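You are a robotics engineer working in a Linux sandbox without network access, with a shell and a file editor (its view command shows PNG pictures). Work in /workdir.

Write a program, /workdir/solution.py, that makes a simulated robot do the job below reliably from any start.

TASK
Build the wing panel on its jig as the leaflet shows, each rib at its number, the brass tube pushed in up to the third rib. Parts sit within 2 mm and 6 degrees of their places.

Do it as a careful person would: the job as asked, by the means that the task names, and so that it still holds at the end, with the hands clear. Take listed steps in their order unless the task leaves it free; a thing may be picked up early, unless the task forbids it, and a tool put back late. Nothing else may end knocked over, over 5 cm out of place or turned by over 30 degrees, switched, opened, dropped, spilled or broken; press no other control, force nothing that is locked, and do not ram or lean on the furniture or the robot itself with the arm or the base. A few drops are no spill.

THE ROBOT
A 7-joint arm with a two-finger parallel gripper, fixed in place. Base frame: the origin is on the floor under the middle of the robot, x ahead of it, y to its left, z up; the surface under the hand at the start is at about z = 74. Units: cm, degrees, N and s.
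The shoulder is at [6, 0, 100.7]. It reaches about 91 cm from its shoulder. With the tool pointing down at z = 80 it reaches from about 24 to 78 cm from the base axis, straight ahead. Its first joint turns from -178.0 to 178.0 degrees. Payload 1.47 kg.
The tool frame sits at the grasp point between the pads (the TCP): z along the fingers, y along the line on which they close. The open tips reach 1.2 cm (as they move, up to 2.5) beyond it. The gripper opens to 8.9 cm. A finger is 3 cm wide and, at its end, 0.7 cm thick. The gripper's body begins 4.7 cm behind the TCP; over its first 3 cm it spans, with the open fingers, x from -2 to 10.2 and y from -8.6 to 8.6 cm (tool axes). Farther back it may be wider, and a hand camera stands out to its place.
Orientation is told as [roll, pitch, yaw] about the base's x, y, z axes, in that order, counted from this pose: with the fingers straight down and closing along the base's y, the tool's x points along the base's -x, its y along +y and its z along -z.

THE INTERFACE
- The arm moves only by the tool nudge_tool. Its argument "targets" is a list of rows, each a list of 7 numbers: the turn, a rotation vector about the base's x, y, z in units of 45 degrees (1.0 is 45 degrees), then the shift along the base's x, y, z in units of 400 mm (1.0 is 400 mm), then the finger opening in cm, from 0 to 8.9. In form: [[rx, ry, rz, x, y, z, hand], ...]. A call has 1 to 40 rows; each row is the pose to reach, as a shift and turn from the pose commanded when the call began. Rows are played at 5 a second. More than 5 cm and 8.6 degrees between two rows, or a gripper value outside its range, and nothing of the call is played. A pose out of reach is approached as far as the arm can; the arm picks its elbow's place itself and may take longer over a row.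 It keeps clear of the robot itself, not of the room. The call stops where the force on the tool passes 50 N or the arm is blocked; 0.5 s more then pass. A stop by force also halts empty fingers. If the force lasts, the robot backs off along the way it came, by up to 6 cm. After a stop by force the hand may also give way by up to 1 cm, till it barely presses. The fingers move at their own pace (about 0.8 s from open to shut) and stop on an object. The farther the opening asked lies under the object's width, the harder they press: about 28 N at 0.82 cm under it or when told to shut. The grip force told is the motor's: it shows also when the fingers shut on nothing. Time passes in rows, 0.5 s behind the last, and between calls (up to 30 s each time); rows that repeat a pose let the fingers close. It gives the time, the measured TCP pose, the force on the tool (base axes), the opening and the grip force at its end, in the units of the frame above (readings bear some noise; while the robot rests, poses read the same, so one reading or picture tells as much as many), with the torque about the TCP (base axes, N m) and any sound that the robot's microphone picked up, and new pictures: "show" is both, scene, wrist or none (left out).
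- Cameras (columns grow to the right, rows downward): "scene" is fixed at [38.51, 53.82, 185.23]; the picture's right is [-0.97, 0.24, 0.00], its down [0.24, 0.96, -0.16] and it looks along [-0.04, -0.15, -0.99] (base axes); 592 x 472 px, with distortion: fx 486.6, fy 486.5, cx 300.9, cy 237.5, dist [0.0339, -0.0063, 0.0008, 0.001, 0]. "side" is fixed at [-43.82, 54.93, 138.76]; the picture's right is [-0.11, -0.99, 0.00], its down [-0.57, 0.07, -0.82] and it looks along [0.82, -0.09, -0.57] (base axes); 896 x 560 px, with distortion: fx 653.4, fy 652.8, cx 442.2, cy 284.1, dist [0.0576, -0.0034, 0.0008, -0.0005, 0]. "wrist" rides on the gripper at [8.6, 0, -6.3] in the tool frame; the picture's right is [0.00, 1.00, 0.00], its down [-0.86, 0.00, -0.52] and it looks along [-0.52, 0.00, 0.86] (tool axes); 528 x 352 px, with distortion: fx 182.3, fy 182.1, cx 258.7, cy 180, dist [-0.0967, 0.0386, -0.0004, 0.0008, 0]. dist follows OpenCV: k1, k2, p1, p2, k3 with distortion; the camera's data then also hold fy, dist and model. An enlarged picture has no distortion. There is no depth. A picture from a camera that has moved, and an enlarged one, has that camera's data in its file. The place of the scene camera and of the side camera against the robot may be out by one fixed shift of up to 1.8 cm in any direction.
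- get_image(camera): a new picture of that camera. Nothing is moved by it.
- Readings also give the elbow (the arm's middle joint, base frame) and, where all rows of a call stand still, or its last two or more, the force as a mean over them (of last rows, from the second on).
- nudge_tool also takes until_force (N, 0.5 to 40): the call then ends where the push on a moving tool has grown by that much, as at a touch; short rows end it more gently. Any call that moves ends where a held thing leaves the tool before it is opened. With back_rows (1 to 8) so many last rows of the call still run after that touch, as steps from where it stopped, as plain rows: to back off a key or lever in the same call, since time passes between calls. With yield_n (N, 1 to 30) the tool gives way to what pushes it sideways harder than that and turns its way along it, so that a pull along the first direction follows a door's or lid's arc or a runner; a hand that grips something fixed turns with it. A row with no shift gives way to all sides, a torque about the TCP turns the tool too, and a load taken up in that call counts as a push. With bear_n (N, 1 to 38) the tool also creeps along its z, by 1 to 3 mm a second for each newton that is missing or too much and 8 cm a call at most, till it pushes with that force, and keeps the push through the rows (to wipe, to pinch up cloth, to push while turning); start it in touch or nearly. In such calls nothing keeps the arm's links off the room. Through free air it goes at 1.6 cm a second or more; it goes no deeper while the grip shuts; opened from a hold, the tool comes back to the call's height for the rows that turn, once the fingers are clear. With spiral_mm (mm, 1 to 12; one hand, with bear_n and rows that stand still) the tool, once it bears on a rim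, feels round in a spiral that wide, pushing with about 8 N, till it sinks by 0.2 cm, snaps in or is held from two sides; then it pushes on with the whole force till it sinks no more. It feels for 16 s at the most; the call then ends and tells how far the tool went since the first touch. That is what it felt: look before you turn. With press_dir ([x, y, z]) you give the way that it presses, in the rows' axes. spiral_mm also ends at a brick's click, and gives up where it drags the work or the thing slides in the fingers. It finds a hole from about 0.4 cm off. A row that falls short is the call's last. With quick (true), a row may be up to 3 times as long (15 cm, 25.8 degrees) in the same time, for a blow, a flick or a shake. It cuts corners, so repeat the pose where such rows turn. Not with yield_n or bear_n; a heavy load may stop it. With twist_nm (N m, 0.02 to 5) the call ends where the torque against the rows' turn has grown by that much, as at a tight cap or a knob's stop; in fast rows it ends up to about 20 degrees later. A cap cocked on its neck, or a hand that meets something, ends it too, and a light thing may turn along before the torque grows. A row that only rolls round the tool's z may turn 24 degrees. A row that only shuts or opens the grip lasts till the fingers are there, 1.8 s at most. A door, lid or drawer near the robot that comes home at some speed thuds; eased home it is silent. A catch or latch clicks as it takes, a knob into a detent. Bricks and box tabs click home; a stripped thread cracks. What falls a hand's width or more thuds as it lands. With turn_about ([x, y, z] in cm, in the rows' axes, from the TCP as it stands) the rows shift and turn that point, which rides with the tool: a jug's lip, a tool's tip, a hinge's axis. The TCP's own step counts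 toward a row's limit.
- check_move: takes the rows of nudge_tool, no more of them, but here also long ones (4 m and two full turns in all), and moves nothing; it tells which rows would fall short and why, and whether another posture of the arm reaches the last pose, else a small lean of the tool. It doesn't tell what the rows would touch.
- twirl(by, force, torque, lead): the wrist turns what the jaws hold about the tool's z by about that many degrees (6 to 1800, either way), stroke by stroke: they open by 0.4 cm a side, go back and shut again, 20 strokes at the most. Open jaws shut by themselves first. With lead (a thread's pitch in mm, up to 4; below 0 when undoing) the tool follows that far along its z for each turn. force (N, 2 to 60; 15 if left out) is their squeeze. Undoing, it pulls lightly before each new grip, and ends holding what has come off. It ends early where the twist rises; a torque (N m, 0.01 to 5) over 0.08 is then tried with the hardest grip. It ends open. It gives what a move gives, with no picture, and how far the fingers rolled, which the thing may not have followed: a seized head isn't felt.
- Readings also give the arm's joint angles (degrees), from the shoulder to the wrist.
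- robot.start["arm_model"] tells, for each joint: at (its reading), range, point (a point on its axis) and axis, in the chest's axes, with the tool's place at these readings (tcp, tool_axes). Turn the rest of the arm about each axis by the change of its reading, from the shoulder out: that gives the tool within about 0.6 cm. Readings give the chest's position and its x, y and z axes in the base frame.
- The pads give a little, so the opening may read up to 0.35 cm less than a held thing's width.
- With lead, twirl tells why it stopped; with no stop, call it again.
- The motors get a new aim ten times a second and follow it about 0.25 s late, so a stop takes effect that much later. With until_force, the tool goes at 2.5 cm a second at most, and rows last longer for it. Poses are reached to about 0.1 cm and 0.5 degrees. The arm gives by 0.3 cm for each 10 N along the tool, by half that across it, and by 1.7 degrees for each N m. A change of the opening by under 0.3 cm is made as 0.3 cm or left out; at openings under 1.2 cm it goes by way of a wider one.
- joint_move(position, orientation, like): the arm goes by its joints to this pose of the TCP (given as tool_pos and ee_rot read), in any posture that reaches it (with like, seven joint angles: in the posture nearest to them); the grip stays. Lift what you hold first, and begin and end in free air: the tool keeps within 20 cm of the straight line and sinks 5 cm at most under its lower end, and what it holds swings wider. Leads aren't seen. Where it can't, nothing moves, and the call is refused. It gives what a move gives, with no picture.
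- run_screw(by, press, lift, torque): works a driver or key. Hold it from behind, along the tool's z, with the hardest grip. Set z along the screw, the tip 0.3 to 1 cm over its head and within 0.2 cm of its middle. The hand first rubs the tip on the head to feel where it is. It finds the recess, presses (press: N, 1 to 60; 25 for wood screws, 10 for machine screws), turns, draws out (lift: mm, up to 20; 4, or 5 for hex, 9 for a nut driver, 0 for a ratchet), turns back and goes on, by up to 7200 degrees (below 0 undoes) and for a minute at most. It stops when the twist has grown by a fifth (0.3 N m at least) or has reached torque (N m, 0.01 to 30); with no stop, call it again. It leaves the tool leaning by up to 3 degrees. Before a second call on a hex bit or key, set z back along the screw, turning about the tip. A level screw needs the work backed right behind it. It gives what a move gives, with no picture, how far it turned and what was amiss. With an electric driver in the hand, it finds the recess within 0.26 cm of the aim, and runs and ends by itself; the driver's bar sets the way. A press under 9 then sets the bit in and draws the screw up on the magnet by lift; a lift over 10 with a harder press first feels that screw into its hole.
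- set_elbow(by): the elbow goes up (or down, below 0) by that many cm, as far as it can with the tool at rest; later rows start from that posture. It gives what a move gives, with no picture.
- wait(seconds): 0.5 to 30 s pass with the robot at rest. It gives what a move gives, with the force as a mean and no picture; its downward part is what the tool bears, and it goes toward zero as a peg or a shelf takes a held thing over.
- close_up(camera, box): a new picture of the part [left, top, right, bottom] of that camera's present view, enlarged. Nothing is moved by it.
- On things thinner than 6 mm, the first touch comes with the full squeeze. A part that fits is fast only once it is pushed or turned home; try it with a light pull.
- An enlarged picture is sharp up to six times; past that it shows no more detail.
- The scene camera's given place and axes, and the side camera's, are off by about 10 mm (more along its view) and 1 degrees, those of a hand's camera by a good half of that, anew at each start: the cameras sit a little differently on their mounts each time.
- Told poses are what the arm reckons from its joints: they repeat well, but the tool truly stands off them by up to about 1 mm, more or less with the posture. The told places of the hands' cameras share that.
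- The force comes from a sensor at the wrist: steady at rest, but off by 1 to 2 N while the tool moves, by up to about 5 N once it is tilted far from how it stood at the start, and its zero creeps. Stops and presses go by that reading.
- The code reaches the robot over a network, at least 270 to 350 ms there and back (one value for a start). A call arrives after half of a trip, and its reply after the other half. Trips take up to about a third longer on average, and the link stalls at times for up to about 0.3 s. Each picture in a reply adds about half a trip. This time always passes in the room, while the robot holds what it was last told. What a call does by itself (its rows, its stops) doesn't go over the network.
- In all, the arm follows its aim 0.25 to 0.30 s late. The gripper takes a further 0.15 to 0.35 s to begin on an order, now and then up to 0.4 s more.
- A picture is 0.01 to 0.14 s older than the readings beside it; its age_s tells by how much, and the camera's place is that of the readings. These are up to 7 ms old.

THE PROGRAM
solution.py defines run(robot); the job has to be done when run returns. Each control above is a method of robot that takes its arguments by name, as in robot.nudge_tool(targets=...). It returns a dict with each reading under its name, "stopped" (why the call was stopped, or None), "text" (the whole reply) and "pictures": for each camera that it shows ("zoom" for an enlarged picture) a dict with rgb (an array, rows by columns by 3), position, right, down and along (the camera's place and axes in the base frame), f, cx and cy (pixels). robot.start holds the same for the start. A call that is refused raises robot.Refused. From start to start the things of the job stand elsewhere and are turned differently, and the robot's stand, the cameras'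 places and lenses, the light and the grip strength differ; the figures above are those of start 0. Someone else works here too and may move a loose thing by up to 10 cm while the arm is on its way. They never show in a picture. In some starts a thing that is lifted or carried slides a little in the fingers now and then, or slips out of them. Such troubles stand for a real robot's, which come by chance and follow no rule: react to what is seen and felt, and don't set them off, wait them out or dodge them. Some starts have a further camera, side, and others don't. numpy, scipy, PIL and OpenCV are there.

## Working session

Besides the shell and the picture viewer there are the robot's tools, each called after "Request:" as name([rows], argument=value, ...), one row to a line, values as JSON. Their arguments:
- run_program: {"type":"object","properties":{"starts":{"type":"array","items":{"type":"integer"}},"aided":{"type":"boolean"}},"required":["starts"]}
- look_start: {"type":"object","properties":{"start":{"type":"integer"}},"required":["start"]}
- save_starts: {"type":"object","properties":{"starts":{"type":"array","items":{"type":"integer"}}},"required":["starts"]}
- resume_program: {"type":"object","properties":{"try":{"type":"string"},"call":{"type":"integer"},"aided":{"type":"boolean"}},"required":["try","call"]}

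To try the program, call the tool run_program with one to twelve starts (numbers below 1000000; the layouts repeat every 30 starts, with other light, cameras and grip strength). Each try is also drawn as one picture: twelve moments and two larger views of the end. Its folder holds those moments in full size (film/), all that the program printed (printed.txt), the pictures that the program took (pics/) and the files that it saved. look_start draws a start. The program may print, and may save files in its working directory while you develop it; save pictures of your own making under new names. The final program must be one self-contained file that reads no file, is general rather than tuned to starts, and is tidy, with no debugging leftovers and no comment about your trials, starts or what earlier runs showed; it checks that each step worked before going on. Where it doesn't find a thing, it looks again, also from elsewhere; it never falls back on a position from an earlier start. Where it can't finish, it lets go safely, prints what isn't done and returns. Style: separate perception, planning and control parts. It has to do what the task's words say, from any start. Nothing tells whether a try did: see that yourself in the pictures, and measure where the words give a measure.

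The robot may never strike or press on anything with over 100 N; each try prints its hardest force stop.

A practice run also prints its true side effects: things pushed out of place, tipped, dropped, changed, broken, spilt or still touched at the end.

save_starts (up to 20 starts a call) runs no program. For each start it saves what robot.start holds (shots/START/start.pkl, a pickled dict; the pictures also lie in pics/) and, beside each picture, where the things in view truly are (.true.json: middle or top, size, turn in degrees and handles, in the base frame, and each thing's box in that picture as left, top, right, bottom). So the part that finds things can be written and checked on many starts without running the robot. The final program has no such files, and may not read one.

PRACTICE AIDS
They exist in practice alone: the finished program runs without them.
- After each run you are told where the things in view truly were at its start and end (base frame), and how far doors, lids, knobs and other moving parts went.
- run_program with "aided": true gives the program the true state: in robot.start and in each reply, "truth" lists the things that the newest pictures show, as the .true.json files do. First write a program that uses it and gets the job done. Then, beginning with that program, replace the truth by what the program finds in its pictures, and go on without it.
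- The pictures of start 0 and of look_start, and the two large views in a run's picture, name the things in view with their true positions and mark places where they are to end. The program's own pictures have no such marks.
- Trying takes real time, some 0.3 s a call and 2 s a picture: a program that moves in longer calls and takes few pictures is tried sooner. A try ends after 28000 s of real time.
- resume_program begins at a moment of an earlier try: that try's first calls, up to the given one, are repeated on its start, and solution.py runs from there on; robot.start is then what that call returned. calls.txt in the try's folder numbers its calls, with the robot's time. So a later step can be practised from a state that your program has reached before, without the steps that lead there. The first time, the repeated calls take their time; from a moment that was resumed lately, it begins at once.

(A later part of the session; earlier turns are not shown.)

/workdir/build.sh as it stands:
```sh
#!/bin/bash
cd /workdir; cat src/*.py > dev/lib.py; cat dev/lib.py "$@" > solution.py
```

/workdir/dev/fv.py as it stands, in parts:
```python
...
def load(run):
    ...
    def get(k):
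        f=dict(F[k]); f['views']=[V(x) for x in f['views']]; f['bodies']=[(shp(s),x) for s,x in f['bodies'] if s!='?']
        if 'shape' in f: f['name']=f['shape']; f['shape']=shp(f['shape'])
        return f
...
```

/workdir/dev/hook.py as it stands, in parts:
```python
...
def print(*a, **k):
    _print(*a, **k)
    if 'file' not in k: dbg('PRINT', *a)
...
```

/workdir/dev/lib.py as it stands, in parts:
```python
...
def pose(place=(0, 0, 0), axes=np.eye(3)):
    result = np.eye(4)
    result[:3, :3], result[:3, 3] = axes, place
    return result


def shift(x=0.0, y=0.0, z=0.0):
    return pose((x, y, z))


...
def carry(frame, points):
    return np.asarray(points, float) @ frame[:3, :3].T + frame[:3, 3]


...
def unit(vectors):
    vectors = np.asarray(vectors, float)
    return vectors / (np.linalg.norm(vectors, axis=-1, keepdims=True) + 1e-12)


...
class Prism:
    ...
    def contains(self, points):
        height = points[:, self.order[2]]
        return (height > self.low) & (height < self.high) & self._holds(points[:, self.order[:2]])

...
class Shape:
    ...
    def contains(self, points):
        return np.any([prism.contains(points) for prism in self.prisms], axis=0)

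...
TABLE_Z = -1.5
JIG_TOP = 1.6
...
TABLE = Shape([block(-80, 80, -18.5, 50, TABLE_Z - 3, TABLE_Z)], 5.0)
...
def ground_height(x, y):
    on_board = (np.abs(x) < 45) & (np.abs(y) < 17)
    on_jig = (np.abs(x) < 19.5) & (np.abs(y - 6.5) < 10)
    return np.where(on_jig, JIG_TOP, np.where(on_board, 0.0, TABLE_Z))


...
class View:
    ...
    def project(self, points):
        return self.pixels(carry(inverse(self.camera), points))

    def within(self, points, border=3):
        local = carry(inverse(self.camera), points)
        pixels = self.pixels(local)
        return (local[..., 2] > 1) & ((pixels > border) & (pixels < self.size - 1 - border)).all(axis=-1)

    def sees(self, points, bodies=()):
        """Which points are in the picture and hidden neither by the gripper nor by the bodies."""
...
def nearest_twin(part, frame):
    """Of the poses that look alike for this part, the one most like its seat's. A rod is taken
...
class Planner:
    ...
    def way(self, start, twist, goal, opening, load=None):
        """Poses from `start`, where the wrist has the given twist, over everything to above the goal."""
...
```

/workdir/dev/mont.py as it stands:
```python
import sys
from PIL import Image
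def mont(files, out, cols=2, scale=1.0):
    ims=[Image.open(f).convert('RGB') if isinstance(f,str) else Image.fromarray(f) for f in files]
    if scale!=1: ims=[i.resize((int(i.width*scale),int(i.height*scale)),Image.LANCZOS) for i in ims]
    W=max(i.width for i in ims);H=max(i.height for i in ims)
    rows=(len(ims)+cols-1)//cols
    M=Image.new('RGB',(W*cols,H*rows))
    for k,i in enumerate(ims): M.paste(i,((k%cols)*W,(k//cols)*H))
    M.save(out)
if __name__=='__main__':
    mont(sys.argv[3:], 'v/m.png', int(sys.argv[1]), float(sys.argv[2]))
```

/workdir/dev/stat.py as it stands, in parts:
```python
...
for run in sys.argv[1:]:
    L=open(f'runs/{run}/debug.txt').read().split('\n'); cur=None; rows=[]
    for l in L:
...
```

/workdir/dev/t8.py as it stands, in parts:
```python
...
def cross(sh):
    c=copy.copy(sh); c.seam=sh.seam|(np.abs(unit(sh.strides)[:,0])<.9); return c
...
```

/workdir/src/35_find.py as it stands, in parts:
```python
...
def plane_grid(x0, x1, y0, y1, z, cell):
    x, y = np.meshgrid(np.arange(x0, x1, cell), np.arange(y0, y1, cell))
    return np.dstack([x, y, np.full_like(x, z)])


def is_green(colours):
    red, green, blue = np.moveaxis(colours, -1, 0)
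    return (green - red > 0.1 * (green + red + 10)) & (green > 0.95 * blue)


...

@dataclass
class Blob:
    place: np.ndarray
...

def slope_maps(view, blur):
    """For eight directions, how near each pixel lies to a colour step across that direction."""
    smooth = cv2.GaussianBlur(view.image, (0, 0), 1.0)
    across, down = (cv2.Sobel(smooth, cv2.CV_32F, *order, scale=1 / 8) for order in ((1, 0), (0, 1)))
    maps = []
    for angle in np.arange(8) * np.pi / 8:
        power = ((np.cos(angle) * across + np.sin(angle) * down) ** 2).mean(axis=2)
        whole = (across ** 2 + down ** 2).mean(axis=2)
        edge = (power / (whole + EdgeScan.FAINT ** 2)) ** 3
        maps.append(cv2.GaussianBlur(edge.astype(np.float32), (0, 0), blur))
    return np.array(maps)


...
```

View /workdir/start0/pics/000_side.png

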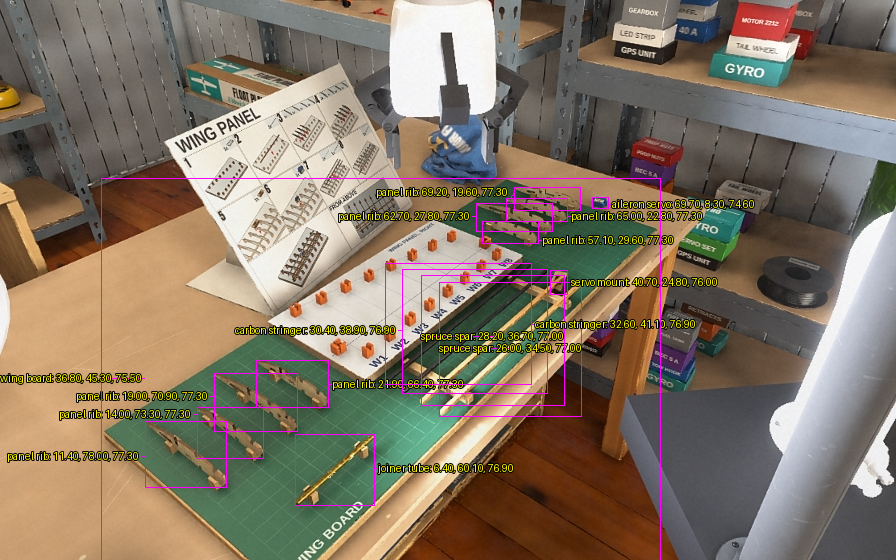

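```bash
cd /workdir && ls runs; nproc; free -g; python3 dev/stat.py 014_start1 014_start2 014_start3 014_start6 014_start8 014_start9
```

```text
002_start0
003_start0
004_start0
005_start0
006_start0
007_start0
008_start4
009_start4
010_start4
011_start4
012_start0
013_start0
013_start1
014_start1
014_start2
014_start3
014_start6
014_start8
014_start9
2
               total        used        free      shared  buff/cache   available
Mem:               3           0           3           0           0           3
Swap:              0           0           0
014_start1
  lower spar   y: survey +0.01 sight -0.05 grip   -   hand -0.04 insp +0.04 jo +0.00 | x: sight -0.03 hand -0.02 insp +0.01 | -0.04(-0.4,-0.2)
  rib W1       y: survey -0.05 sight -0.21 grip -0.15 hand -0.16 insp -0.02 jo -0.02 | x: sight +0.03 hand -0.09 insp -0.05 | 1.72(+0.3,-1.1) 2.13(-0.1,-0.5) 1.64(+0.1,-0.1)
  rib W2       y: survey -0.04 sight +0.04 grip +0.00 hand +0.06 insp -0.02 jo -0.01 | x: sight -0.03 hand -0.14 insp +0.05 | 0.70(+0.0,-0.1) 0.69(-0.0,+0.1) 0.69(+0.0,-0.3)
  rib W3       y: survey -0.04 sight +0.03 grip +0.02 hand +0.02 insp +0.02 jo +0.02 | x: sight -0.05 hand -0.13 insp +0.06 | 0.61(+0.1,+0.6) 0.68(-0.1,+0.6) 0.51(+0.4,-0.1)
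  rib W4       y: survey +0.01 sight +0.06 grip +0.02 hand -0.01 insp +0.03 jo -0.03 | x: sight +0.02 hand -0.09 insp +0.05 | 0.42(+1.8,+0.9) -0.00(+1.6,+2.3)
  rib W5       y: survey -0.03 sight +0.03 grip -0.03 hand -0.05 insp +0.03 jo -0.01 | x: sight +0.00 hand -0.16 insp +0.04 | 0.69(+0.1,+0.5) 0.43(+1.7,+2.4) 0.83(+0.1,+0.5)
  rib W6       y: survey -0.02 sight +0.08 grip +0.03 hand +0.03 insp +0.05 jo -0.01 | x: sight +0.07 hand -0.16 insp +0.02 | 0.01(+1.1,+0.4)
  rib W7       y: survey -0.09 sight -0.09 grip -0.02 hand +0.00 insp +0.07 jo +0.01 | x: sight -0.00 hand -0.19 insp +0.07 | -0.00(+1.1,+0.9)
  rib W8       y: survey -0.04 sight +0.05 grip +0.09 hand +0.01 insp +0.03 jo +0.00 | x: sight +0.06 hand -0.05 insp +0.04 | 0.72(+0.4,+0.4) 0.02(+2.1,+2.8)
  servo mount  y: survey -0.03 sight -0.09 grip -0.09 hand -0.18 insp -0.02 jo +0.01 | x: sight +0.11 hand +0.08 insp -0.00 | 0.09(+0.7,+0.3)
  servo        y: survey +0.03 sight +0.01 grip -0.11 hand -0.10 insp +0.04 jo +0.00 | x: sight -0.05 hand +0.13 insp -0.01 | 0.09(+0.5,+0.4)
  rear stringe y: survey -0.07 sight -0.06 grip   -   hand -0.03 insp +0.00 jo +0.01 | x: sight +0.14 hand +0.07 insp -0.04 | 0.05(+0.4,-0.3)
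  rear stringe y: survey +0.00 sight -0.07 grip   -   hand +0.02 insp +0.10 jo +0.04 | x: sight -0.01 hand +0.05 insp -0.04 | -0.04(+0.3,+0.0)
  front string y: survey -0.07 sight -0.06 grip   -   hand -0.00 insp +0.07 jo +0.01 | x: sight +0.03 hand +0.07 insp +0.06 | -0.10(+0.2,+0.1)
  upper spar   y: survey +0.07 sight +0.03 grip   -   hand -0.02 insp +0.07 jo +0.02 | x: sight +0.05 hand -0.02 insp -0.01 | -0.09(+0.5,-0.4)
  joiner tube  y: survey +0.08 sight -0.11 grip -0.13 hand -0.08 insp -0.01 jo -0.01 | x: sight +0.04 hand -0.21 insp -0.09 | -0.95(-0.4,-0.0)
  front string y: survey +0.09 sight -0.01 grip   -   hand +0.02 insp +0.08 jo +0.02 | x: sight +0.08 hand +0.01 insp +0.02 | -0.05(+0.6,-0.5)
  upper spar   y: survey +0.00 sight -0.03 grip   -   hand +0.00 insp +0.11 jo +0.01 | x: sight +0.01 hand +0.00 insp -0.02 | -0.08(+0.4,-0.2)
014_start2
  lower spar   y: survey +0.06 sight +0.03 grip   -   hand -0.01 insp +0.14 jo -0.02 | x: sight -0.10 hand -0.07 insp +0.02 | -0.02(+0.0,+0.3)
  rib W1       y: survey -0.01 sight +0.07 grip +0.07 hand +0.07 insp +0.05 jo +0.02 | x: sight -0.09 hand +0.10 insp -0.07 | -0.08(-1.1,-0.4)
  rib W2       y: survey -0.01 sight +0.07 grip +0.06 hand +0.07 insp +0.13 jo +0.01 | x: sight -0.17 hand -0.05 insp -0.09 | -0.02(-0.5,-0.8)
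  rib W3       y: survey +0.06 sight +0.08 grip -0.01 hand +0.02 insp +0.07 jo +0.02 | x: sight -0.15 hand -0.08 insp -0.05 | -0.00(-0.7,-0.8)
  rib W4       y: survey +0.04 sight +0.11 grip +0.02 hand +0.07 insp +0.05 jo -0.01 | x: sight -0.09 hand -0.01 insp -0.08 | 0.03(-0.3,-0.4)
  rib W5       y: survey -0.02 sight +0.08 grip +0.12 hand +0.04 insp +0.11 jo -0.02 | x: sight -0.14 hand +0.02 insp -0.07 | -0.02(-1.0,-0.3)
  rib W6       y: survey +0.02 sight +0.07 grip +0.05 hand +0.04 insp +0.10 jo -0.02 | x: sight -0.06 hand +0.01 insp -0.03 | -0.01(-1.1,-0.1)
  rib W7       y: survey +0.01 sight +0.03 grip +0.10 hand +0.04 insp +0.01 jo +0.00 | x: sight -0.13 hand -0.12 insp -0.09 | -0.03(-1.3,-0.3)
  rib W8       y: survey +0.01 sight +0.03 grip +0.01 hand -0.00 insp +0.10 jo -0.04 | x: sight -0.05 hand +0.02 insp -0.05 | 0.03(-1.6,-0.1)
  servo mount  y: survey -0.03 sight -0.03 grip +0.02 hand +0.02 insp +0.10 jo -0.01 | x: sight -0.07 hand -0.02 insp -0.11 | -0.05(-0.1,-0.6)
  servo        y: survey -0.03 sight -0.00 grip +0.05 hand +0.01 insp +0.05 jo -0.01 | x: sight -0.06 hand +0.08 insp -0.10 | 0.06(-0.1,-0.1)
  rear stringe y: survey +0.00 sight -0.10 grip   -   hand +0.03 insp +0.13 jo -0.01 | x: sight -0.08 hand -0.11 insp -0.05 | -0.08(-0.2,-0.2)
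  front string y: survey +0.08 sight -0.01 grip   -   hand -0.01 insp +0.13 jo -0.01 | x: sight -0.14 hand -0.10 insp -0.14 | -0.05(-0.6,-0.1)
  upper spar   y: survey +0.12 sight +0.06 grip   -   hand -0.02 insp +0.05 jo +0.00 | x: sight -0.01 hand +0.04 insp -0.11 | -0.05(-0.2,-0.2)
  joiner tube  y: survey +0.09 sight +0.00 grip -0.03 hand -0.00 insp +0.09 jo +0.00 | x: sight -0.20 hand -0.17 insp -0.16 | -0.96(-0.8,+0.4)
014_start3
  lower spar   y: survey -0.09 sight -0.09 grip   -   hand -0.11 insp -0.10 jo -0.01 | x: sight -0.09 hand -0.14 insp -0.16 | -0.09(-0.0,-0.7)
  rib W1       y: survey -0.18 sight -0.26 grip -0.15 hand -0.17 insp -0.08 jo -0.03 | x: sight -0.18 hand -0.01 insp -0.07 | 0.04(-0.1,+0.3)
  rib W2       y: survey -0.06 sight +0.00 grip +0.02 hand +0.03 insp -0.06 jo -0.03 | x: sight -0.12 hand -0.00 insp -0.12 | -0.06(-1.0,-0.4)
  rib W3       y: survey -0.11 sight -0.06 grip +0.06 hand +0.01 insp -0.09 jo +0.05 | x: sight -0.16 hand -0.09 insp -0.09 | 0.43(-0.7,-0.6) -0.07(-0.3,-0.1)
  rib W4       y: survey -0.12 sight -0.06 grip -0.01 hand -0.01 insp -0.07 jo -0.02 | x: sight -0.20 hand +0.03 insp -0.14 | -0.00(-1.6,+0.2)
  rib W5       y: survey -0.15 sight -0.09 grip -0.00 hand -0.00 insp -0.04 jo -0.02 | x: sight -0.14 hand -0.05 insp -0.05 | -0.01(-1.3,-0.1)
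  rib W6       y: survey -0.19 sight -0.16 grip -0.03 hand -0.03 insp -0.13 jo -0.01 | x: sight -0.15 hand +0.03 insp -0.07 | 0.03(-1.6,+0.4)
  rib W7       y: survey -0.09 sight -0.05 grip +0.01 hand +0.03 insp -0.08 jo -0.01 | x: sight -0.10 hand -0.08 insp -0.11 | 0.45(-0.2,-1.2) -0.02(-0.3,+0.0)
  rib W8       y: survey -0.18 sight -0.14 grip -0.01 hand -0.06 insp -0.08 jo -0.02 | x: sight -0.14 hand +0.01 insp -0.08 | 0.04(-0.6,+0.1)
  servo mount  y: survey -0.10 sight -0.16 grip -0.05 hand -0.07 insp -0.09 jo -0.01 | x: sight +0.11 hand -0.16 insp -0.03 | 1.52(+0.1,+0.4) 0.05(+0.1,+0.6)
  servo        y: survey -0.17 sight -0.20 grip -0.08 hand -0.15 insp -0.05 jo +0.01 | x: sight -0.11 hand +0.02 insp -0.14 | 0.03(-0.1,+0.2)
  rear stringe y: survey -0.13 sight -0.18 grip   -   hand -0.05 insp -0.08 jo -0.00 | x: sight -0.04 hand -0.08 insp -0.14 | -0.03(-0.2,+0.2)
  front string y: survey -0.09 sight -0.11 grip   -   hand -0.08 insp -0.06 jo -0.02 | x: sight -0.12 hand -0.13 insp -0.03 | -0.08(-0.1,-0.5)
  upper spar   y: survey -0.10 sight -0.09 grip   -   hand -0.05 insp -0.04 jo -0.00 | x: sight -0.08 hand -0.05 insp -0.13 | -0.07(-0.1,+0.1)
  joiner tube  y: survey -0.08 sight -0.13 grip -0.03 hand -0.05 insp -0.09 jo -0.01 | x: sight -0.19 hand -0.16 insp -0.17 | -0.97(-1.1,+0.3)
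014_start6
  lower spar   y: survey -0.06 sight -0.08 grip   -   hand -0.08 insp -0.06 jo +0.00 | x: sight +0.03 hand +0.02 insp +0.05 | 0.41(+0.3,-1.0) -0.01(-0.2,-0.6) -0.05(-0.3,-1.1)
  rib W1       y: survey -0.18 sight -0.29 grip -0.12 hand -0.13 insp   -   jo +0.01 | x: sight -0.01 hand -0.08 insp   -   | 0.32(+2.2,-0.8) 0.84(-0.1,-0.4) 1.08(+0.3,-0.7)
  rib W1       y: survey -0.50 sight -0.56 grip -0.57 hand -0.45 insp   -   jo +0.02 | x: sight +0.01 hand -0.10 insp   -   | 1.02(+1.1,-0.6) 0.91(+0.4,-0.7) 0.92(+0.6,-0.4)
  rib W1       y: survey -0.59 sight -0.52 grip -0.53 hand -0.50 insp   -   jo +0.02 | x: sight +0.01 hand -0.15 insp   -   | 0.99(+0.4,-0.5) 0.91(+0.1,-1.0) 0.92(+0.6,-1.0)
  rib W1       y: survey -0.49 sight -0.64 grip -0.54 hand -0.56 insp   -   jo +0.02 | x: sight -0.02 hand -0.09 insp   -   | 0.93(+0.5,-0.8) 1.07(-0.4,-1.1) 1.07(-0.1,-0.9)
  rib W1       y: survey -0.57 sight -0.60 grip -0.52 hand -0.56 insp   -   jo +0.02 | x: sight -0.03 hand -0.11 insp   -   | 0.95(+0.1,-0.8) 1.07(-0.0,-0.7) 0.86(-0.1,-0.5)
  rib W1       y: survey -0.40 sight -0.59 grip -0.43 hand -0.50 insp   -   jo +0.05 | x: sight +0.05 hand -0.13 insp   -   | 1.01(+0.3,-0.1) 1.12(+1.6,+0.1) 1.22(+0.3,-0.3)
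014_start8
  lower spar   y: survey -0.08 sight -0.10 grip   -   hand +0.07 insp +0.07 jo -0.01 | x: sight -0.13 hand -0.22 insp -0.01 | -0.02(+0.0,+0.0)
  rib W1       y: survey +0.03 sight +0.05 grip +0.06 hand +0.08 insp -0.02 jo -0.03 | x: sight -0.03 hand -0.06 insp -0.08 | 0.01(-0.1,-0.0)
  rib W2       y: survey -0.07 sight -0.02 grip +0.03 hand   -   insp   -   jo   -   | x: sight -0.07 hand   -   insp   -   |
  rib W2       y: survey -1.20 sight -1.46 grip   -   hand   -   insp   -   jo   -   | x: sight -16.98 hand   -   insp   -   |
014_start9
  lower spar   y: survey +0.03 sight +0.00 grip   -   hand -0.02 insp +0.08 jo -0.02 | x: sight -0.15 hand -0.13 insp -0.18 | -0.06(-0.1,+0.1)
  rib W1       y: survey -0.05 sight +0.01 grip -0.06 hand +0.03 insp +0.03 jo +0.03 | x: sight -0.11 hand +0.07 insp -0.15 | -0.00(+0.1,-0.2)
  rib W2       y: survey +0.04 sight +0.08 grip +0.02 hand -0.05 insp +0.02 jo -0.00 | x: sight -0.13 hand -0.03 insp -0.09 | -0.08(-0.9,+0.2)
  rib W3       y: survey +0.02 sight +0.03 grip -0.00 hand -0.08 insp +0.03 jo +0.07 | x: sight -0.13 hand -0.05 insp -0.08 | -0.07(-0.2,+0.2)
  rib W4       y: survey -0.04 sight +0.04 grip -0.05 hand -0.01 insp +0.02 jo -0.01 | x: sight -0.13 hand +0.10 insp -0.07 | -0.03(-0.4,-0.5)
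  rib W5       y: survey +0.05 sight +0.05 grip -0.05 hand +0.04 insp +0.04 jo -0.05 | x: sight -0.14 hand -0.01 insp -0.09 | -0.00(-1.2,-0.2)
  rib W6       y: survey +0.03 sight +0.11 grip +0.02 hand -0.01 insp +0.06 jo -0.03 | x: sight -0.14 hand +0.07 insp -0.07 | -0.01(-0.2,-0.3)
  rib W7       y: survey +0.00 sight +0.09 grip +0.00 hand -0.02 insp -0.01 jo -0.00 | x: sight -0.13 hand +0.06 insp -0.09 | -0.04(-1.3,-0.9)
  rib W8       y: survey -0.01 sight +0.05 grip -0.02 hand -0.05 insp +0.03 jo -0.08 | x: sight -0.13 hand +0.02 insp -0.07 | -0.01(-1.2,+0.0)
  servo mount  y: survey -0.02 sight -0.02 grip +0.01 hand +0.07 insp +0.09 jo -0.02 | x: sight -0.12 hand +0.05 insp -0.08 | 1.70(+0.1,-0.6) 0.82(+0.1,-0.2) 1.69(-0.3,-0.4)
  servo        y: survey +0.07 sight +0.09 grip +0.06 hand +0.10 insp -0.04 jo -0.02 | x: sight +0.05 hand -0.11 insp -0.13 | 0.09(+0.1,-0.3)
  rear stringe y: survey +0.03 sight -0.05 grip   -   hand -0.04 insp +0.08 jo -0.01 | x: sight -0.08 hand -0.04 insp -0.04 | -0.00(-0.2,-0.3)
  front string y: survey +0.02 sight -0.04 grip   -   hand +0.04 insp +0.04 jo +0.00 | x: sight -0.17 hand -0.12 insp -0.10 | -0.08(+0.3,-0.3)
  upper spar   y: survey +0.03 sight +0.01 grip   -   hand -0.08 insp +0.08 jo -0.04 | x: sight -0.10 hand -0.11 insp -0.10 | -0.06(+0.2,+0.1)
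  joiner tube  y: survey +0.04 sight -0.05 grip +0.06 hand -0.01 insp +0.14 jo +0.03 | x: sight -0.04 hand +0.03 insp -0.19 | -1.02(-1.0,+0.1)
  rib W3       y: survey +0.08 sight +0.01 grip +0.05 hand +0.13 insp +0.09 jo +0.07 | x: sight -0.09 hand +0.00 insp -0.08 | -0.08(-1.3,-0.1)
  rear stringe y: survey +0.02 sight -0.08 grip   -   hand +0.02 insp +0.09 jo -0.01 | x: sight -0.04 hand -0.03 insp -0.10 | -0.01(-0.1,+0.2)
```

```bash
cd /workdir && cat dev/viz.py && head -c 600 runs/014_start9/calls.txt && ls runs/014_start9 | head -40 | tr '\n' ' ' && python3 - <<'E'
import pickle,glob,numpy as np
np.set_printoptions(suppress=True,precision=0,linewidth=200)
for r in ('014_start9','014_start3','014_start1'):
    print(r)
    for l in open(f'runs/{r}/cps.txt').read().split('\n')[:-1:3]:
        d=pickle.load(open(f'runs/{r}/cp_{l.split()[0]}.pkl','rb')); L=d['last']
        print(' ',l,np.array(L['joint angles']),np.array(L['elbow']),np.array(L['tool_pos']))
E
grep -n "blobs\|best" runs/014_start*/debug.txt | cut -c1-170 | awk -F: '{print $1,$3}' | sed 's#runs/014_##;s#/debug.txt##' | cut -c1-120 | head -50
```

```text
import sys,pickle,time; sys.path.insert(0,'/workdir/dev')
from lib import *
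from mont import mont
np.set_printoptions(suppress=True,linewidth=200,precision=3)
def overlay(view,items,bodies=(),k=2,crop=None):
    im=cv2.resize(view.image.astype(np.uint8),None,fx=k,fy=k,interpolation=cv2.INTER_CUBIC);allp=[]
    for n,(shape,frame) in enumerate(items):
        s=EdgeScan([view],shape,frame,[b for b in bodies if b[0] is not shape],np.zeros(6))
        if not s.count: continue
        m,w=s.marks(np.zeros(s.count),.7);good=w*np.exp(-.5*(m/.9)**2)>.4
        for p,g in zip(s.pixels,good): cv2.circle(im,tuple(np.rint(((p+.5)*k-.5)*16).astype(int)),10,(0,255,0) if g else (255,0,255),-1,cv2.LINE_AA,4)
        allp.append(s.pixels)
    if crop and allp:
        c=((np.vstack(allp).min(0)+np.vstack(allp).max(0))/2*k).astype(int);w,h=crop
        x=int(np.clip(c[0]-w//2,0,max(0,im.shape[1]-w)));y=int(np.clip(c[1]-h//2,0,max(0,im.shape[0]-h)));im=im[y:y+h,x:x+w]
    return im
1 6.1 s nudge_tool
2 7.8 s nudge_tool
3 8.2 s get_image
4 12.5 s nudge_tool
5 16.3 s nudge_tool
6 16.6 s get_image
7 20.9 s nudge_tool
8 21.2 s get_image
9 25.6 s nudge_tool
10 25.9 s get_image
11 30.6 s nudge_tool
12 30.9 s get_image
13 35.5 s nudge_tool
14 35.9 s get_image
15 40.9 s nudge_tool
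16 41.3 s get_image
17 45.1 s nudge_tool
18 47.5 s nudge_tool
19 51.0 s nudge_tool
20 53.0 s nudge_tool
21 55.5 s nudge_tool
22 55.8 s get_image
23 56.4 s close_up
24 56.9 s close_up
25 60.9 s nudge_tool
26 61.3 s close_up
27 65.6 s nudge_tool
28 66.0 s close_up
29 67.8 s nudge_tool
30 68.2 s close_up
calls.txt cp_0.pkl cp_1.pkl cp_10.pkl cp_11.pkl cp_12.pkl cp_13.pkl cp_14.pkl cp_2.pkl cp_3.pkl cp_4.pkl cp_5.pkl cp_6.pkl cp_7.pkl cp_8.pkl cp_9.pkl cp_cal.pkl cp_end.pkl cp_t342.pkl cps.txt debug.txt film film.png fits.pkl pics printed.txt solution.py views 014_start9
  cal 19 [ -0.  26.  25. 115. -16.  42.  35.] [ 23.   2. 125.] [54. 21. 80.]
  2 111 [-118.  -46.  131.   80.   48.   79.   51.] [ 21.  19. 119.] [57. 34. 88.]
  5 206 [-116.  -38.  120.   98.   46.   77.   36.] [ 19.  16. 122.] [56. 21. 88.]
  8 305 [-118.  -38.  110.  107.   45.   78.   20.] [ 20.  15. 123.] [55.  7. 88.]
  10 454 [-106.  -56.   98.  100.   63.   92.   24.] [ 18.  22. 116.] [55. 19. 88.]
  13 565 [  1.  14.   9. 112.   0.  69.  10.] [ 18.   1. 128.] [51.  8. 88.]
  11 723 [ 58.  13. -50. 121.  13.  51.  -0.] [ 15.   6. 128.] [54.  8. 88.]
014_start3
  cal 18 [ 60.  30.  -6. 106.   4.  44.   7.] [ 16.  16. 123.] [38. 46. 80.]
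  2 112 [ 30.  55.  56.  70. -29.  78.  80.] [ 26.  16. 115.] [31. 58. 88.]
  5 213 [ 16.  44.  49.  83. -20.  74.  66.] [ 27.  10. 119.] [39. 47. 88.]
  8 318 [  6.  39.  43.  86. -16.  75.  50.] [ 27.   6. 121.] [48. 37. 88.]
  11 412 [24. 35. 32. 88. -6. 71. 55.] [ 23.  11. 122.] [40. 45. 88.]
  14 516 [  3.  49.  60.  81. -37.  89.  21.] [ 29.   6. 118.] [47. 38. 89.]
  t633 633 [-120.  -62.  152.   49.   53.  108.  -87.] [ 22.  23. 110.] [35. 53. 85.]
  t862 862 [-17.  17.  36. 102. -31.  55.  68.] [ 19.  -1. 128.] [64. 10. 97.]
014_start1
  cal 18 [ 63.  39. -16.  93.  13.  50.  -3.] [ 17.  19. 120.] [45. 47. 80.]
  2 135 [ 39.  62.  46.  46. -25.  89.  69.] [ 25.  20. 112.] [38. 58. 89.]
  5 281 [ 24.  51.  40.  63. -18.  84.  58.] [ 28.  13. 116.] [46. 48. 89.]
  8 399 [ 16.  50.  33.  62. -15.  86.  44.] [ 29.  10. 116.] [55. 38. 89.]
  11 545 [27. 46. 29. 66. -9. 82. 51.] [ 27.  13. 118.] [48. 46. 89.]
  14 687 [ 13.  58.  57.  56. -42.  99.  13.] [ 31.  10. 114.] [53. 38. 90.]
  end 895 [-41.  14.  86. 113. -16.  67.   7.] [ 15.  -1. 129.] [43. 30. 97.]
start1 [35]   fit#5 blobs [16.5 -7.1  0.7] L5.1 A8.3 b0.0;
start1 [39]   fit#6 best servo mount [ 16.25  -6.96   0.63   0.34   0.26 179.85] m 0.78 477 t 3.3
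start1 [41]   fit#7 blobs [47.5 -3.9 -0.8] L3.6 A6.1 b0.4;
start1 [45]   fit#8 best servo [ 47.35  -3.71  -0.05   0.27  -0.14 -94.99] m 0.72 788 t 4.1
start2 [35]   fit#5 blobs [ 15.3 -13.3   0.7] L3.4 A1.6 b0.0;
start2 [39]   fit#6 best servo mount [  14.61  -11.94    0.85   -6.29 -119.37 -132.62] m 0.3 389 t 2.4
start2 [39]   fit#7 best servo mount [ 14.5  -14.75   0.88  61.58  -0.36  -0.68] m 0.33 388 t 6.4
start2 [41]   fit#8 blobs [46.9 -1.5 -0.8] L5.7 A9.5 b0.6; [48.4 10.6 -0.8] L2.3 A2.7 b0.0;
start2 [45]   fit#9 best servo mount [48.43 10.53 -0.92  0.01  0.07 52.93] m 0.85 570 t 2.5
start2 [49]   fit#10 best servo [46.69 -2.59 -0.8  75.3  55.81 57.16] m 0.54 951 t 4.0
start2 [694]   fit#203 blobs [-6.3  6.2  2.3] L12.0 A5.7 b0.0;
start2 [698]   fit#204 best rib W3 [-6.83  7.43  1.61  2.13  1.05 89.17] m 0.3 120 t 1.2
start2 [698]   fit#205 best rib W3 [ -6.55   6.55   1.94 -24.48  25.05  86.8 ] m 0.49 229 t 2.1
start2 [700]   fit#206 blobs [-8.3  6.1  2.3] L12.0 A9.8 b0.0; [6.3 1.2 2.3] L1.9 A1.5 b0.0;
start2 [704]   fit#207 best rib W3 [-7.11  7.52  1.62  0.98  0.08 90.02] m 0.47 198 t 1.1
start2 [704]   fit#208 best rib W3 [ -6.94   6.54   1.74 -14.3   14.33  88.76] m 0.47 230 t 1.9
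start2 [706]   fit#209 blobs [-6.7  1.3  2.3] L1.8 A1.6 b0.0; [-6.6  8.   2.3] L8.6 A6.3 b0.0; [-0.7  7.2  2.3] L2.4 A1.
start2 [710]   fit#210 best rib W3 [-7.21  7.52  1.8  -0.47  0.53 89.4 ] m 0.34 255 t 1.0
start2 [710]   fit#211 best rib W3 [ -5.23   6.26   1.76 -27.57  25.94  87.55] m 0.62 263 t 1.8
start2 [735]   fit#213 blobs [-6.5  6.2  2.3] L12.0 A5.4 b0.0;
start2 [739]   fit#214 best rib W3 [-6.87  3.88  1.36  2.99 -1.95 91.59] m 0.34 307 t 1.2
start2 [739]   fit#215 best rib W3 [-7.24  3.67  2.66 10.07 13.17 86.37] m 0.31 444 t 1.9
start2 [741]   fit#216 blobs [-8.4  6.1  2.3] L12.0 A8.5 b0.0; [1.9 1.3 2.3] L2.1 A1.3 b0.0;
start2 [745]   fit#217 best rib W3 [-6.39  3.96  1.28 -0.17 -1.03 91.7 ] m 0.33 273 t 1.4
start2 [745]   fit#218 best rib W3 [-7.3   3.7   2.84 11.03 14.08 87.43] m 0.38 460 t 2.2
start2 [747]   fit#219 blobs [-6.8  1.3  2.3] L1.9 A1.7 b0.0; [-6.7  8.   2.3] L8.5 A6.8 b0.0;
start2 [751]   fit#220 best rib W3 [-5.76  7.    1.56 -2.22  2.06 90.08] m 0.2 363 t 1.4
start2 [751]   fit#221 best rib W3 [-5.58  7.12  4.13 24.55 30.04 86.29] m 0.25 321 t 1.9
start2 [753]   fit#222 blobs [-10.5   2.3   2.3] L4.1 A1.3 b0.0; [-6.5  6.1  2.3] L12.0 A8.2 b0.0; [10.   1.8  2.3] L2.2
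start2 [757]   fit#223 best rib W3 [-6.73  3.89  1.43  0.34 -2.23 90.53] m 0.34 338 t 1.3
start2 [757]   fit#224 best rib W3 [-5.24  3.7   2.74 11.37 13.77 87.55] m 0.36 420 t 1.9
start2 [761]   fit#225 best rib W3 [-11.2    1.8    1.82   0.23  -0.14  90.4 ] m 0.61 264 t 0.9
start2 [763]   fit#226 blobs [-6.7  6.2  2.3] L12.0 A6.2 b0.0;
start2 [767]   fit#227 best rib W3 [-6.8   3.94  1.37  2.   -2.48 90.91] m 0.34 303 t 1.4
start2 [767]   fit#228 best rib W3 [ -7.29   4.7    8.18 -33.31 -23.5   92.81] m 0.33 312 t 2.0
start2 [769]   fit#229 blobs [-9.5  1.6  2.3] L7.9 A5.2 b0.0; [0.9 1.4 2.3] L2.5 A2.7 b0.0; [-6.2  8.7  2.3] L6.6 A5.6 b
start2 [773]   fit#230 best rib W3 [-6.88  7.37  1.49  0.52  1.25 85.37] m 0.16 280 t 1.0
start2 [773]   fit#231 best rib W3 [ -4.4    7.51   5.27 -11.63  -9.39  86.74] m 0.17 211 t 1.4
start2 [777]   fit#232 best rib W3 [-11.21   3.4    1.78  -0.11   5.33   0.  ] m 0.6 125 t 0.9
start3 [35]   fit#5 blobs [ 39.  -10.1   0.7] L1.9 A1.7 b1.0; [33.3 13.6  0.7] L5.6 A14.4 b0.0;
start3 [39]   fit#6 best servo mount [33.27 13.7   0.59 -0.12 -0.73 91.02] m 0.83 625 t 2.7
start3 [43]   fit#7 best servo [ 40.07 -10.32   1.39   0.19   0.31 -25.39] m 0.59 924 t 3.9
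start3 [581]   fit#192 blobs [-12.   -8.9   0.7] L7.0 A2.5 b0.0; [-10.8   6.1   2.3] L12.0 A11.2 b0.0; [0.3 3.1 2.3] L3.
start3 [585]   fit#193 best rib W3 [-11.46   7.45   1.7    0.63   0.05  89.74] m 0.22 179 t 1.3
start3 [585]   fit#194 best rib W3 [-10.1    4.47   8.03 -34.25 -20.54  90.67] m 0.34 325 t 2.1
start3 [589]   fit#195 best rib W3 [-10.18  -9.33   0.14  -1.51  -1.08  90.48] m 0.34 437 t 1.3
start3 [589]   fit#196 best rib W3 [-12.09 -11.12   0.93   4.76  17.28  87.51] m 0.37 452 t 2.2
start3 [591]   fit#197 blobs [-12.1 -11.8   0.7] L9.0 A3.1 b0.0; [-10.6   6.3   2.3] L11.6 A14.7 b0.0;
start3 [595]   fit#198 best rib W3 [-11.48   7.57   1.86   1.38  -0.97  90.16] m 0.31 222 t 1.2
start3 [595]   fit#199 best rib W3 [-11.52   7.39   3.93  27.76  23.77  88.56] m 0.36 425 t 2.2
```

```bash
cd /workdir && cp -r src dev/src_014 && python3 - <<'E'
import re
p='src/35_find.py'; s=open(p).read()
a=s.index('@dataclass\nclass Blob'); b=s.index('def slope_maps')
s=s[:a]+'''def ground_points(view):
    """Where the line of sight through every second pixel of an enlarged picture meets the ground."""
    u, v = np.meshgrid(np.arange(0, view.size[0], 2), np.arange(0, view.size[1], 2))
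    rays = np.dstack([(np.dstack([u, v]) - view.centre) / view.focal, np.ones(u.shape)]) @ view.camera[:3, :3].T
    eye = view.camera[:3, 3]
    hits = [eye + rays * (level - eye[2]) / np.minimum(rays[..., 2:], -0.05) for level in (TABLE_Z, 0.0, JIG_TOP)]
    points, levels = hits[0], np.full(u.shape, TABLE_Z)
    for hit, level in zip(hits[1:], (0.0, JIG_TOP)):
        there = ground_height(hit[..., 0], hit[..., 1]) == level
        points[there], levels[there] = hit[there], level
    return points, levels


def likeness(view, kind, bodies):
    """For every second pixel: 1 where it may show a part of that kind, below 0 where it
    shows something else, and 0 where a known body is in the way."""
    points, levels = ground_points(view)
    free = view.sees(points.reshape(-1, 3), bodies).reshape(levels.shape) & (points[..., 1] > TABLE.least[1])
    scale = view.focal[0] / 2 / np.median(np.linalg.norm(points - view.camera[:3, 3], axis=2))      # cells in a cm
    free = ndimage.binary_erosion(free, iterations=1 + int(0.1 * scale), border_value=1)
    colours = cv2.GaussianBlur(view.image, (0, 0), 0.8)[::2, ::2]
    red, green, blue = np.moveaxis(colours, -1, 0)
    foreign = (levels == 0) & ~is_green(colours)
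    warmth = np.log((red + 12) / (blue + 12))
    for level in (TABLE_Z, JIG_TOP):
        here = free & (levels == level)
        if here.any():
            change = np.log((colours + 12) / (np.median(colours[here], axis=0) + 12))
            tinted, dark = np.ptp(change, axis=2) > 0.2, change.mean(axis=2) < -0.5
            foreign |= here & (tinted | dark & (level == TABLE_Z or kind == "stringer"))
    if kind == "servo":
        values = np.where(warmth < -0.3, 1.0, 0.2)
    elif kind == "stringer":
        values = np.where((warmth < 0.25) & (colours.max(axis=2) < 130), 1.0, -0.3)
    else:
        values = np.where(warmth > 0.15, 1.0, -0.3)
    values = np.where(foreign, values, np.where(levels == TABLE_Z, -0.3, -1.0)) * free
    broad = cv2.morphologyEx(np.uint8(values > 0), cv2.MORPH_OPEN, np.ones((int(4 * scale),) * 2, np.uint8))
    return cv2.GaussianBlur(np.where(broad, -0.3, values), (0, 0), 0.6)


class Silhouettes:
    """Finds rough poses at which a part covers what looks like it in all views."""

    def __init__(self, views, part, bodies):
        self.views, self.part = views, part
        self.maps = [likeness(view, part.kind, bodies) for view in views]
        self.dice = np.random.default_rng(0)
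        shape = part.shape
        self.size, self.middle = shape.most - shape.least, (shape.most + shape.least) / 2
        strewn = shape.least + self.size * self.dice.random((400, 3))
        self.inner = strewn[shape.contains(strewn)][:70] - self.middle

    def votes(self, points):
        """Each view's word on each point."""
        sunk = points[..., 2] < ground_height(points[..., 0], points[..., 1]) - 0.15
        for view, values in zip(self.views, self.maps):
            cells = np.rint(view.project(points) / 2).astype(int)
            inside = ((cells >= 0) & (cells < values.shape[::-1])).all(axis=-1)
            cells[~inside] = 0
            yield np.where(sunk, -1.0, values[cells[..., 1], cells[..., 0]] * inside)

    def agreement(self, frame):
        return np.mean(list(self.votes(carry(frame, self.inner + self.middle))))

    def _scores(self, places, axes):
        points = places[:, None] + self.inner @ axes.transpose(0, 2, 1)
        faces = self.size.min() / self.size
        areas = [np.abs(np.einsum("nij,ni->nj", axes, unit(view.camera[:3, 3] - places))) @ faces for view in self.views]
        cover = np.mean([area * votes.mean(axis=1) for area, votes in zip(areas, self.votes(points))], axis=0)
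        return cover - 0.01 * places[:, 2]

    def _seeds(self, cells, count):
        """Poses that lay the part's long side through two of the cells, or through one."""
        first, second = cells[self.dice.integers(len(cells), size=(2, count))]
        apart = np.linalg.norm(second - first, axis=1, keepdims=True)
        paired = (apart > 0.15 * self.size.max()) & (apart < self.size.max())
        along = unit(np.where(paired, second - first, self.dice.normal(size=(count, 3)) * (1, 1, 0.3)))
        across = unit(np.cross(along, self.dice.normal(size=(count, 3))))
        axes = np.roll(np.stack([along, across, np.cross(along, across)], axis=2), self.size.argmax(), axis=2)
        return np.where(paired, (first + second) / 2, first) + along * self.dice.normal(size=(count, 1)) * self.size.max() / 8, axes

    def poses(self, avoided=()):
        """Unlike poses, the best first, away from the avoided places."""
        cells = np.vstack([plane_grid(-58.0, 58.0, -18.5, 24.0, z, 0.3).reshape(-1, 3) for z in np.arange(-1.3, 7, 0.4)])
        cells = cells[self.views[0].within(cells) | self.views[-1].within(cells)]
        values = np.mean(list(self.votes(cells)), axis=0)
        for place in avoided:
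            values[np.linalg.norm(cells[:, :2] - place[:2], axis=1) < 3] = 0
        if values.max(initial=0) < 0.25:
            return []
        places, axes = self._seeds(cells[values > 0.65 * values.max()], 6000)
        chosen = np.argsort(-self._scores(places, axes))[:80]
        places, axes = places[chosen], axes[chosen]
        shifts = 0.3 + self.size / 25
        turns = np.minimum(30, 40 / np.sqrt((self.size ** 2).sum() - self.size ** 2))
        for scale in np.geomspace(1.5, 0.12, 14):
            steps = self.dice.normal(size=(len(places), 30, 6)) * np.r_[shifts, turns] * scale
            steps[:, 0] = 0
            places = (places[:, None] + steps[..., :3] @ axes.transpose(0, 2, 1)).reshape(-1, 3)
            axes = np.repeat(axes, 30, axis=0) @ Rotation.from_rotvec(steps[..., 3:].reshape(-1, 3), degrees=True).as_matrix()
            scores = self._scores(places, axes)
            chosen = scores.reshape(-1, 30).argmax(axis=1) + np.arange(0, len(places), 30)
            places, axes, scores = places[chosen], axes[chosen], scores[chosen]
        found = []
        for k in np.argsort(-scores):
            frame = nearest_twin(self.part, pose(places[k], axes[k]) @ shift(*-self.middle))
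            if scores[k] > 0.08 and all(np.abs(carry(frame - other, self.part.shape.corners)).max() > 0.7 for other in found):
                found.append(frame)
        return found


'''+s[b:]
open(p,'w').write(s)
E
./build.sh; cat > dev/u1.py <<'E'
import sys; sys.path.insert(0,'/workdir/dev')
from fv import *
ims=[]
for a in sys.argv[1:]:
    run,k,kind=a.split(':'); f=load(run)(int(k))
    for v in f['views'][:int(os.environ.get('NV',1))]:
        t=time.time(); L=likeness(v,kind,f['bodies']); 
        m=cv2.resize(np.dstack([np.clip(-L,0,1)*0+np.clip(L,0,1)*255,np.clip(L,0,1)*255,np.clip(-L,0,1)*200]).astype(np.uint8),(264,176))
        ims.append(np.vstack([cv2.resize(v.image.astype(np.uint8),(352,234),interpolation=cv2.INTER_AREA),cv2.resize(m,(352,234))]))
    print(a,round(time.time()-t,2))
mont(ims,'/workdir/v/m.png',4)
E
grep -n "best\|blobs" runs/014_start8/debug.txt | head -8 | cut -c1-130;  grep -n "best\|blobs" runs/014_start9/debug.txt | cut -c1-150 | head -20; python3 dev/u1.py 014_start8:28:rib 014_start8:29:rib 014_start2:8:mount 014_start2:9:mount 014_start2:10:servo 014_start1:5:mount 014_start2:203:rib 014_start3:5:servo
```

```text
7:[35]   fit#5 blobs [ 32.7 -11.1   0.7] L5.9 A15.0 b0.0;
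8:[39]   fit#6 best servo mount [ 32.63 -11.1    0.65   0.67   0.21 162.94] m 0.86 634 t 2.9
9:[41]   fit#7 blobs [29.7  6.6  0.7] L16.1 A3.4 b0.0; [44.6  8.5  0.7] L16.1 A3.9 b0.0; [35.1  7.4  0.7] L6.9 A1.8 b0.0; [40.3  7
51:[130]   fit#28 blobs [-34.3 -15.3   0.7] L3.9 A5.0 b0.0; [-11.7 -10.1   0.7] L9.8 A3.1 b0.0; [-28.1   5.6   0.7] L16.5 A38.4 b0
52:[134]   fit#29 best rib W2 [-27.42   7.31   0.39   0.47  -0.34  81.45] m 0.27 540 t 1.4
53:[134]   fit#30 best rib W2 [-29.14   6.64  -0.16 -21.79  27.82  85.24] m 0.34 492 t 1.9
54:[138]   fit#31 best rib W2 [-11.96  -9.12   0.41   1.42  -1.89  89.95] m 0.44 417 t 1.5
55:[138]   fit#32 best rib W2 [-10.91  -9.49  -0.15 -19.35  20.78  88.2 ] m 0.46 366 t 2.1
7:[36]   fit#5 blobs [ 15.  -14.1   0.7] L1.9 A1.4 b0.0;
8:[40]   fit#6 best servo mount [ 12.92 -12.95   0.76  67.37  66.92  70.94] m 0.45 370 t 2.7
9:[40]   fit#7 best servo mount [ 14.58 -16.21   1.11  80.74   0.77  -1.1 ] m 0.55 476 t 5.6
10:[42]   fit#8 blobs [45.3  1.2 -0.8] L6.0 A8.9 b0.0;
162:[344]   fit#92 blobs [3.1 1.5 2.3] L2.2 A1.6 b0.0; [7.6 2.3 2.3] L3.9 A1.7 b0.0; [12.4  2.5  2.3] L4.3 A2.1 b0.0; [16.9  2.9  2.3] L5.1 A1.8 b0.0;
163:[348]   fit#93 best servo mount [13.9   3.26  2.8  65.45 -0.5   0.83] m 0.48 373 t 2.2
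164:[348]   fit#94 best servo mount [12.77  4.06  2.21 63.45  1.45 -1.28] m 0.45 398 t 5.5
165:[352]   fit#95 best servo mount [15.46  1.06  2.6  72.23 70.45 70.32] m 0.52 358 t 2.2
166:[352]   fit#96 best servo mount [18.35  2.7   2.19 -7.11 -8.87 89.98] m 0.42 420 t 5.4
167:[356]   fit#97 best servo mount [ 7.08  1.11  2.24  3.35 -2.97 91.  ] m 0.33 350 t 2.4
168:[356]   fit#98 best servo mount [ 7.07  1.01  2.45 62.81 54.17 82.8 ] m 0.44 296 t 5.7
169:[358]   fit#99 blobs [3.  1.5 2.3] L2.5 A1.3 b0.0; [7.5 2.6 2.3] L4.8 A1.9 b0.0;
170:[362]   fit#100 best servo mount [ 7.11  0.95  2.43 61.97 63.6  72.04] m 0.43 294 t 2.1
171:[362]   fit#101 best servo mount [ 6.94  0.88  2.69 56.26 55.06 77.67] m 0.44 346 t 5.6
172:[366]   fit#102 best servo mount [ 3.25  2.69  2.15  0.08 -0.26  0.12] m 0.3 405 t 2.4
173:[366]   fit#103 best servo mount [ 4.44  3.21  2.81 67.83  0.65 -0.76] m 0.5 397 t 4.9
174:[368]   fit#104 blobs [7.5 2.1 2.3] L4.2 A2.0 b0.0; [12.1  2.4  2.3] L4.3 A2.0 b0.0; [16.5  2.7  2.3] L4.8 A2.0 b0.0;
175:[372]   fit#105 best servo mount [11.12  1.06  3.22 65.7  69.67 68.16] m 0.43 409 t 2.0
176:[372]   fit#106 best servo mount [11.62  0.86  2.8  63.21 62.42 73.32] m 0.4 361 t 4.7
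177:[376]   fit#107 best servo mount [15.45  1.09  2.58 70.93 69.76 70.56] m 0.51 379 t 2.3
014_start8:28:rib 0.43
014_start8:29:rib 0.39
014_start2:8:mount 0.39
014_start2:9:mount 0.36
014_start2:10:servo 0.36
014_start1:5:mount 0.38
014_start2:203:rib 0.43
014_start3:5:servo 0.41
```

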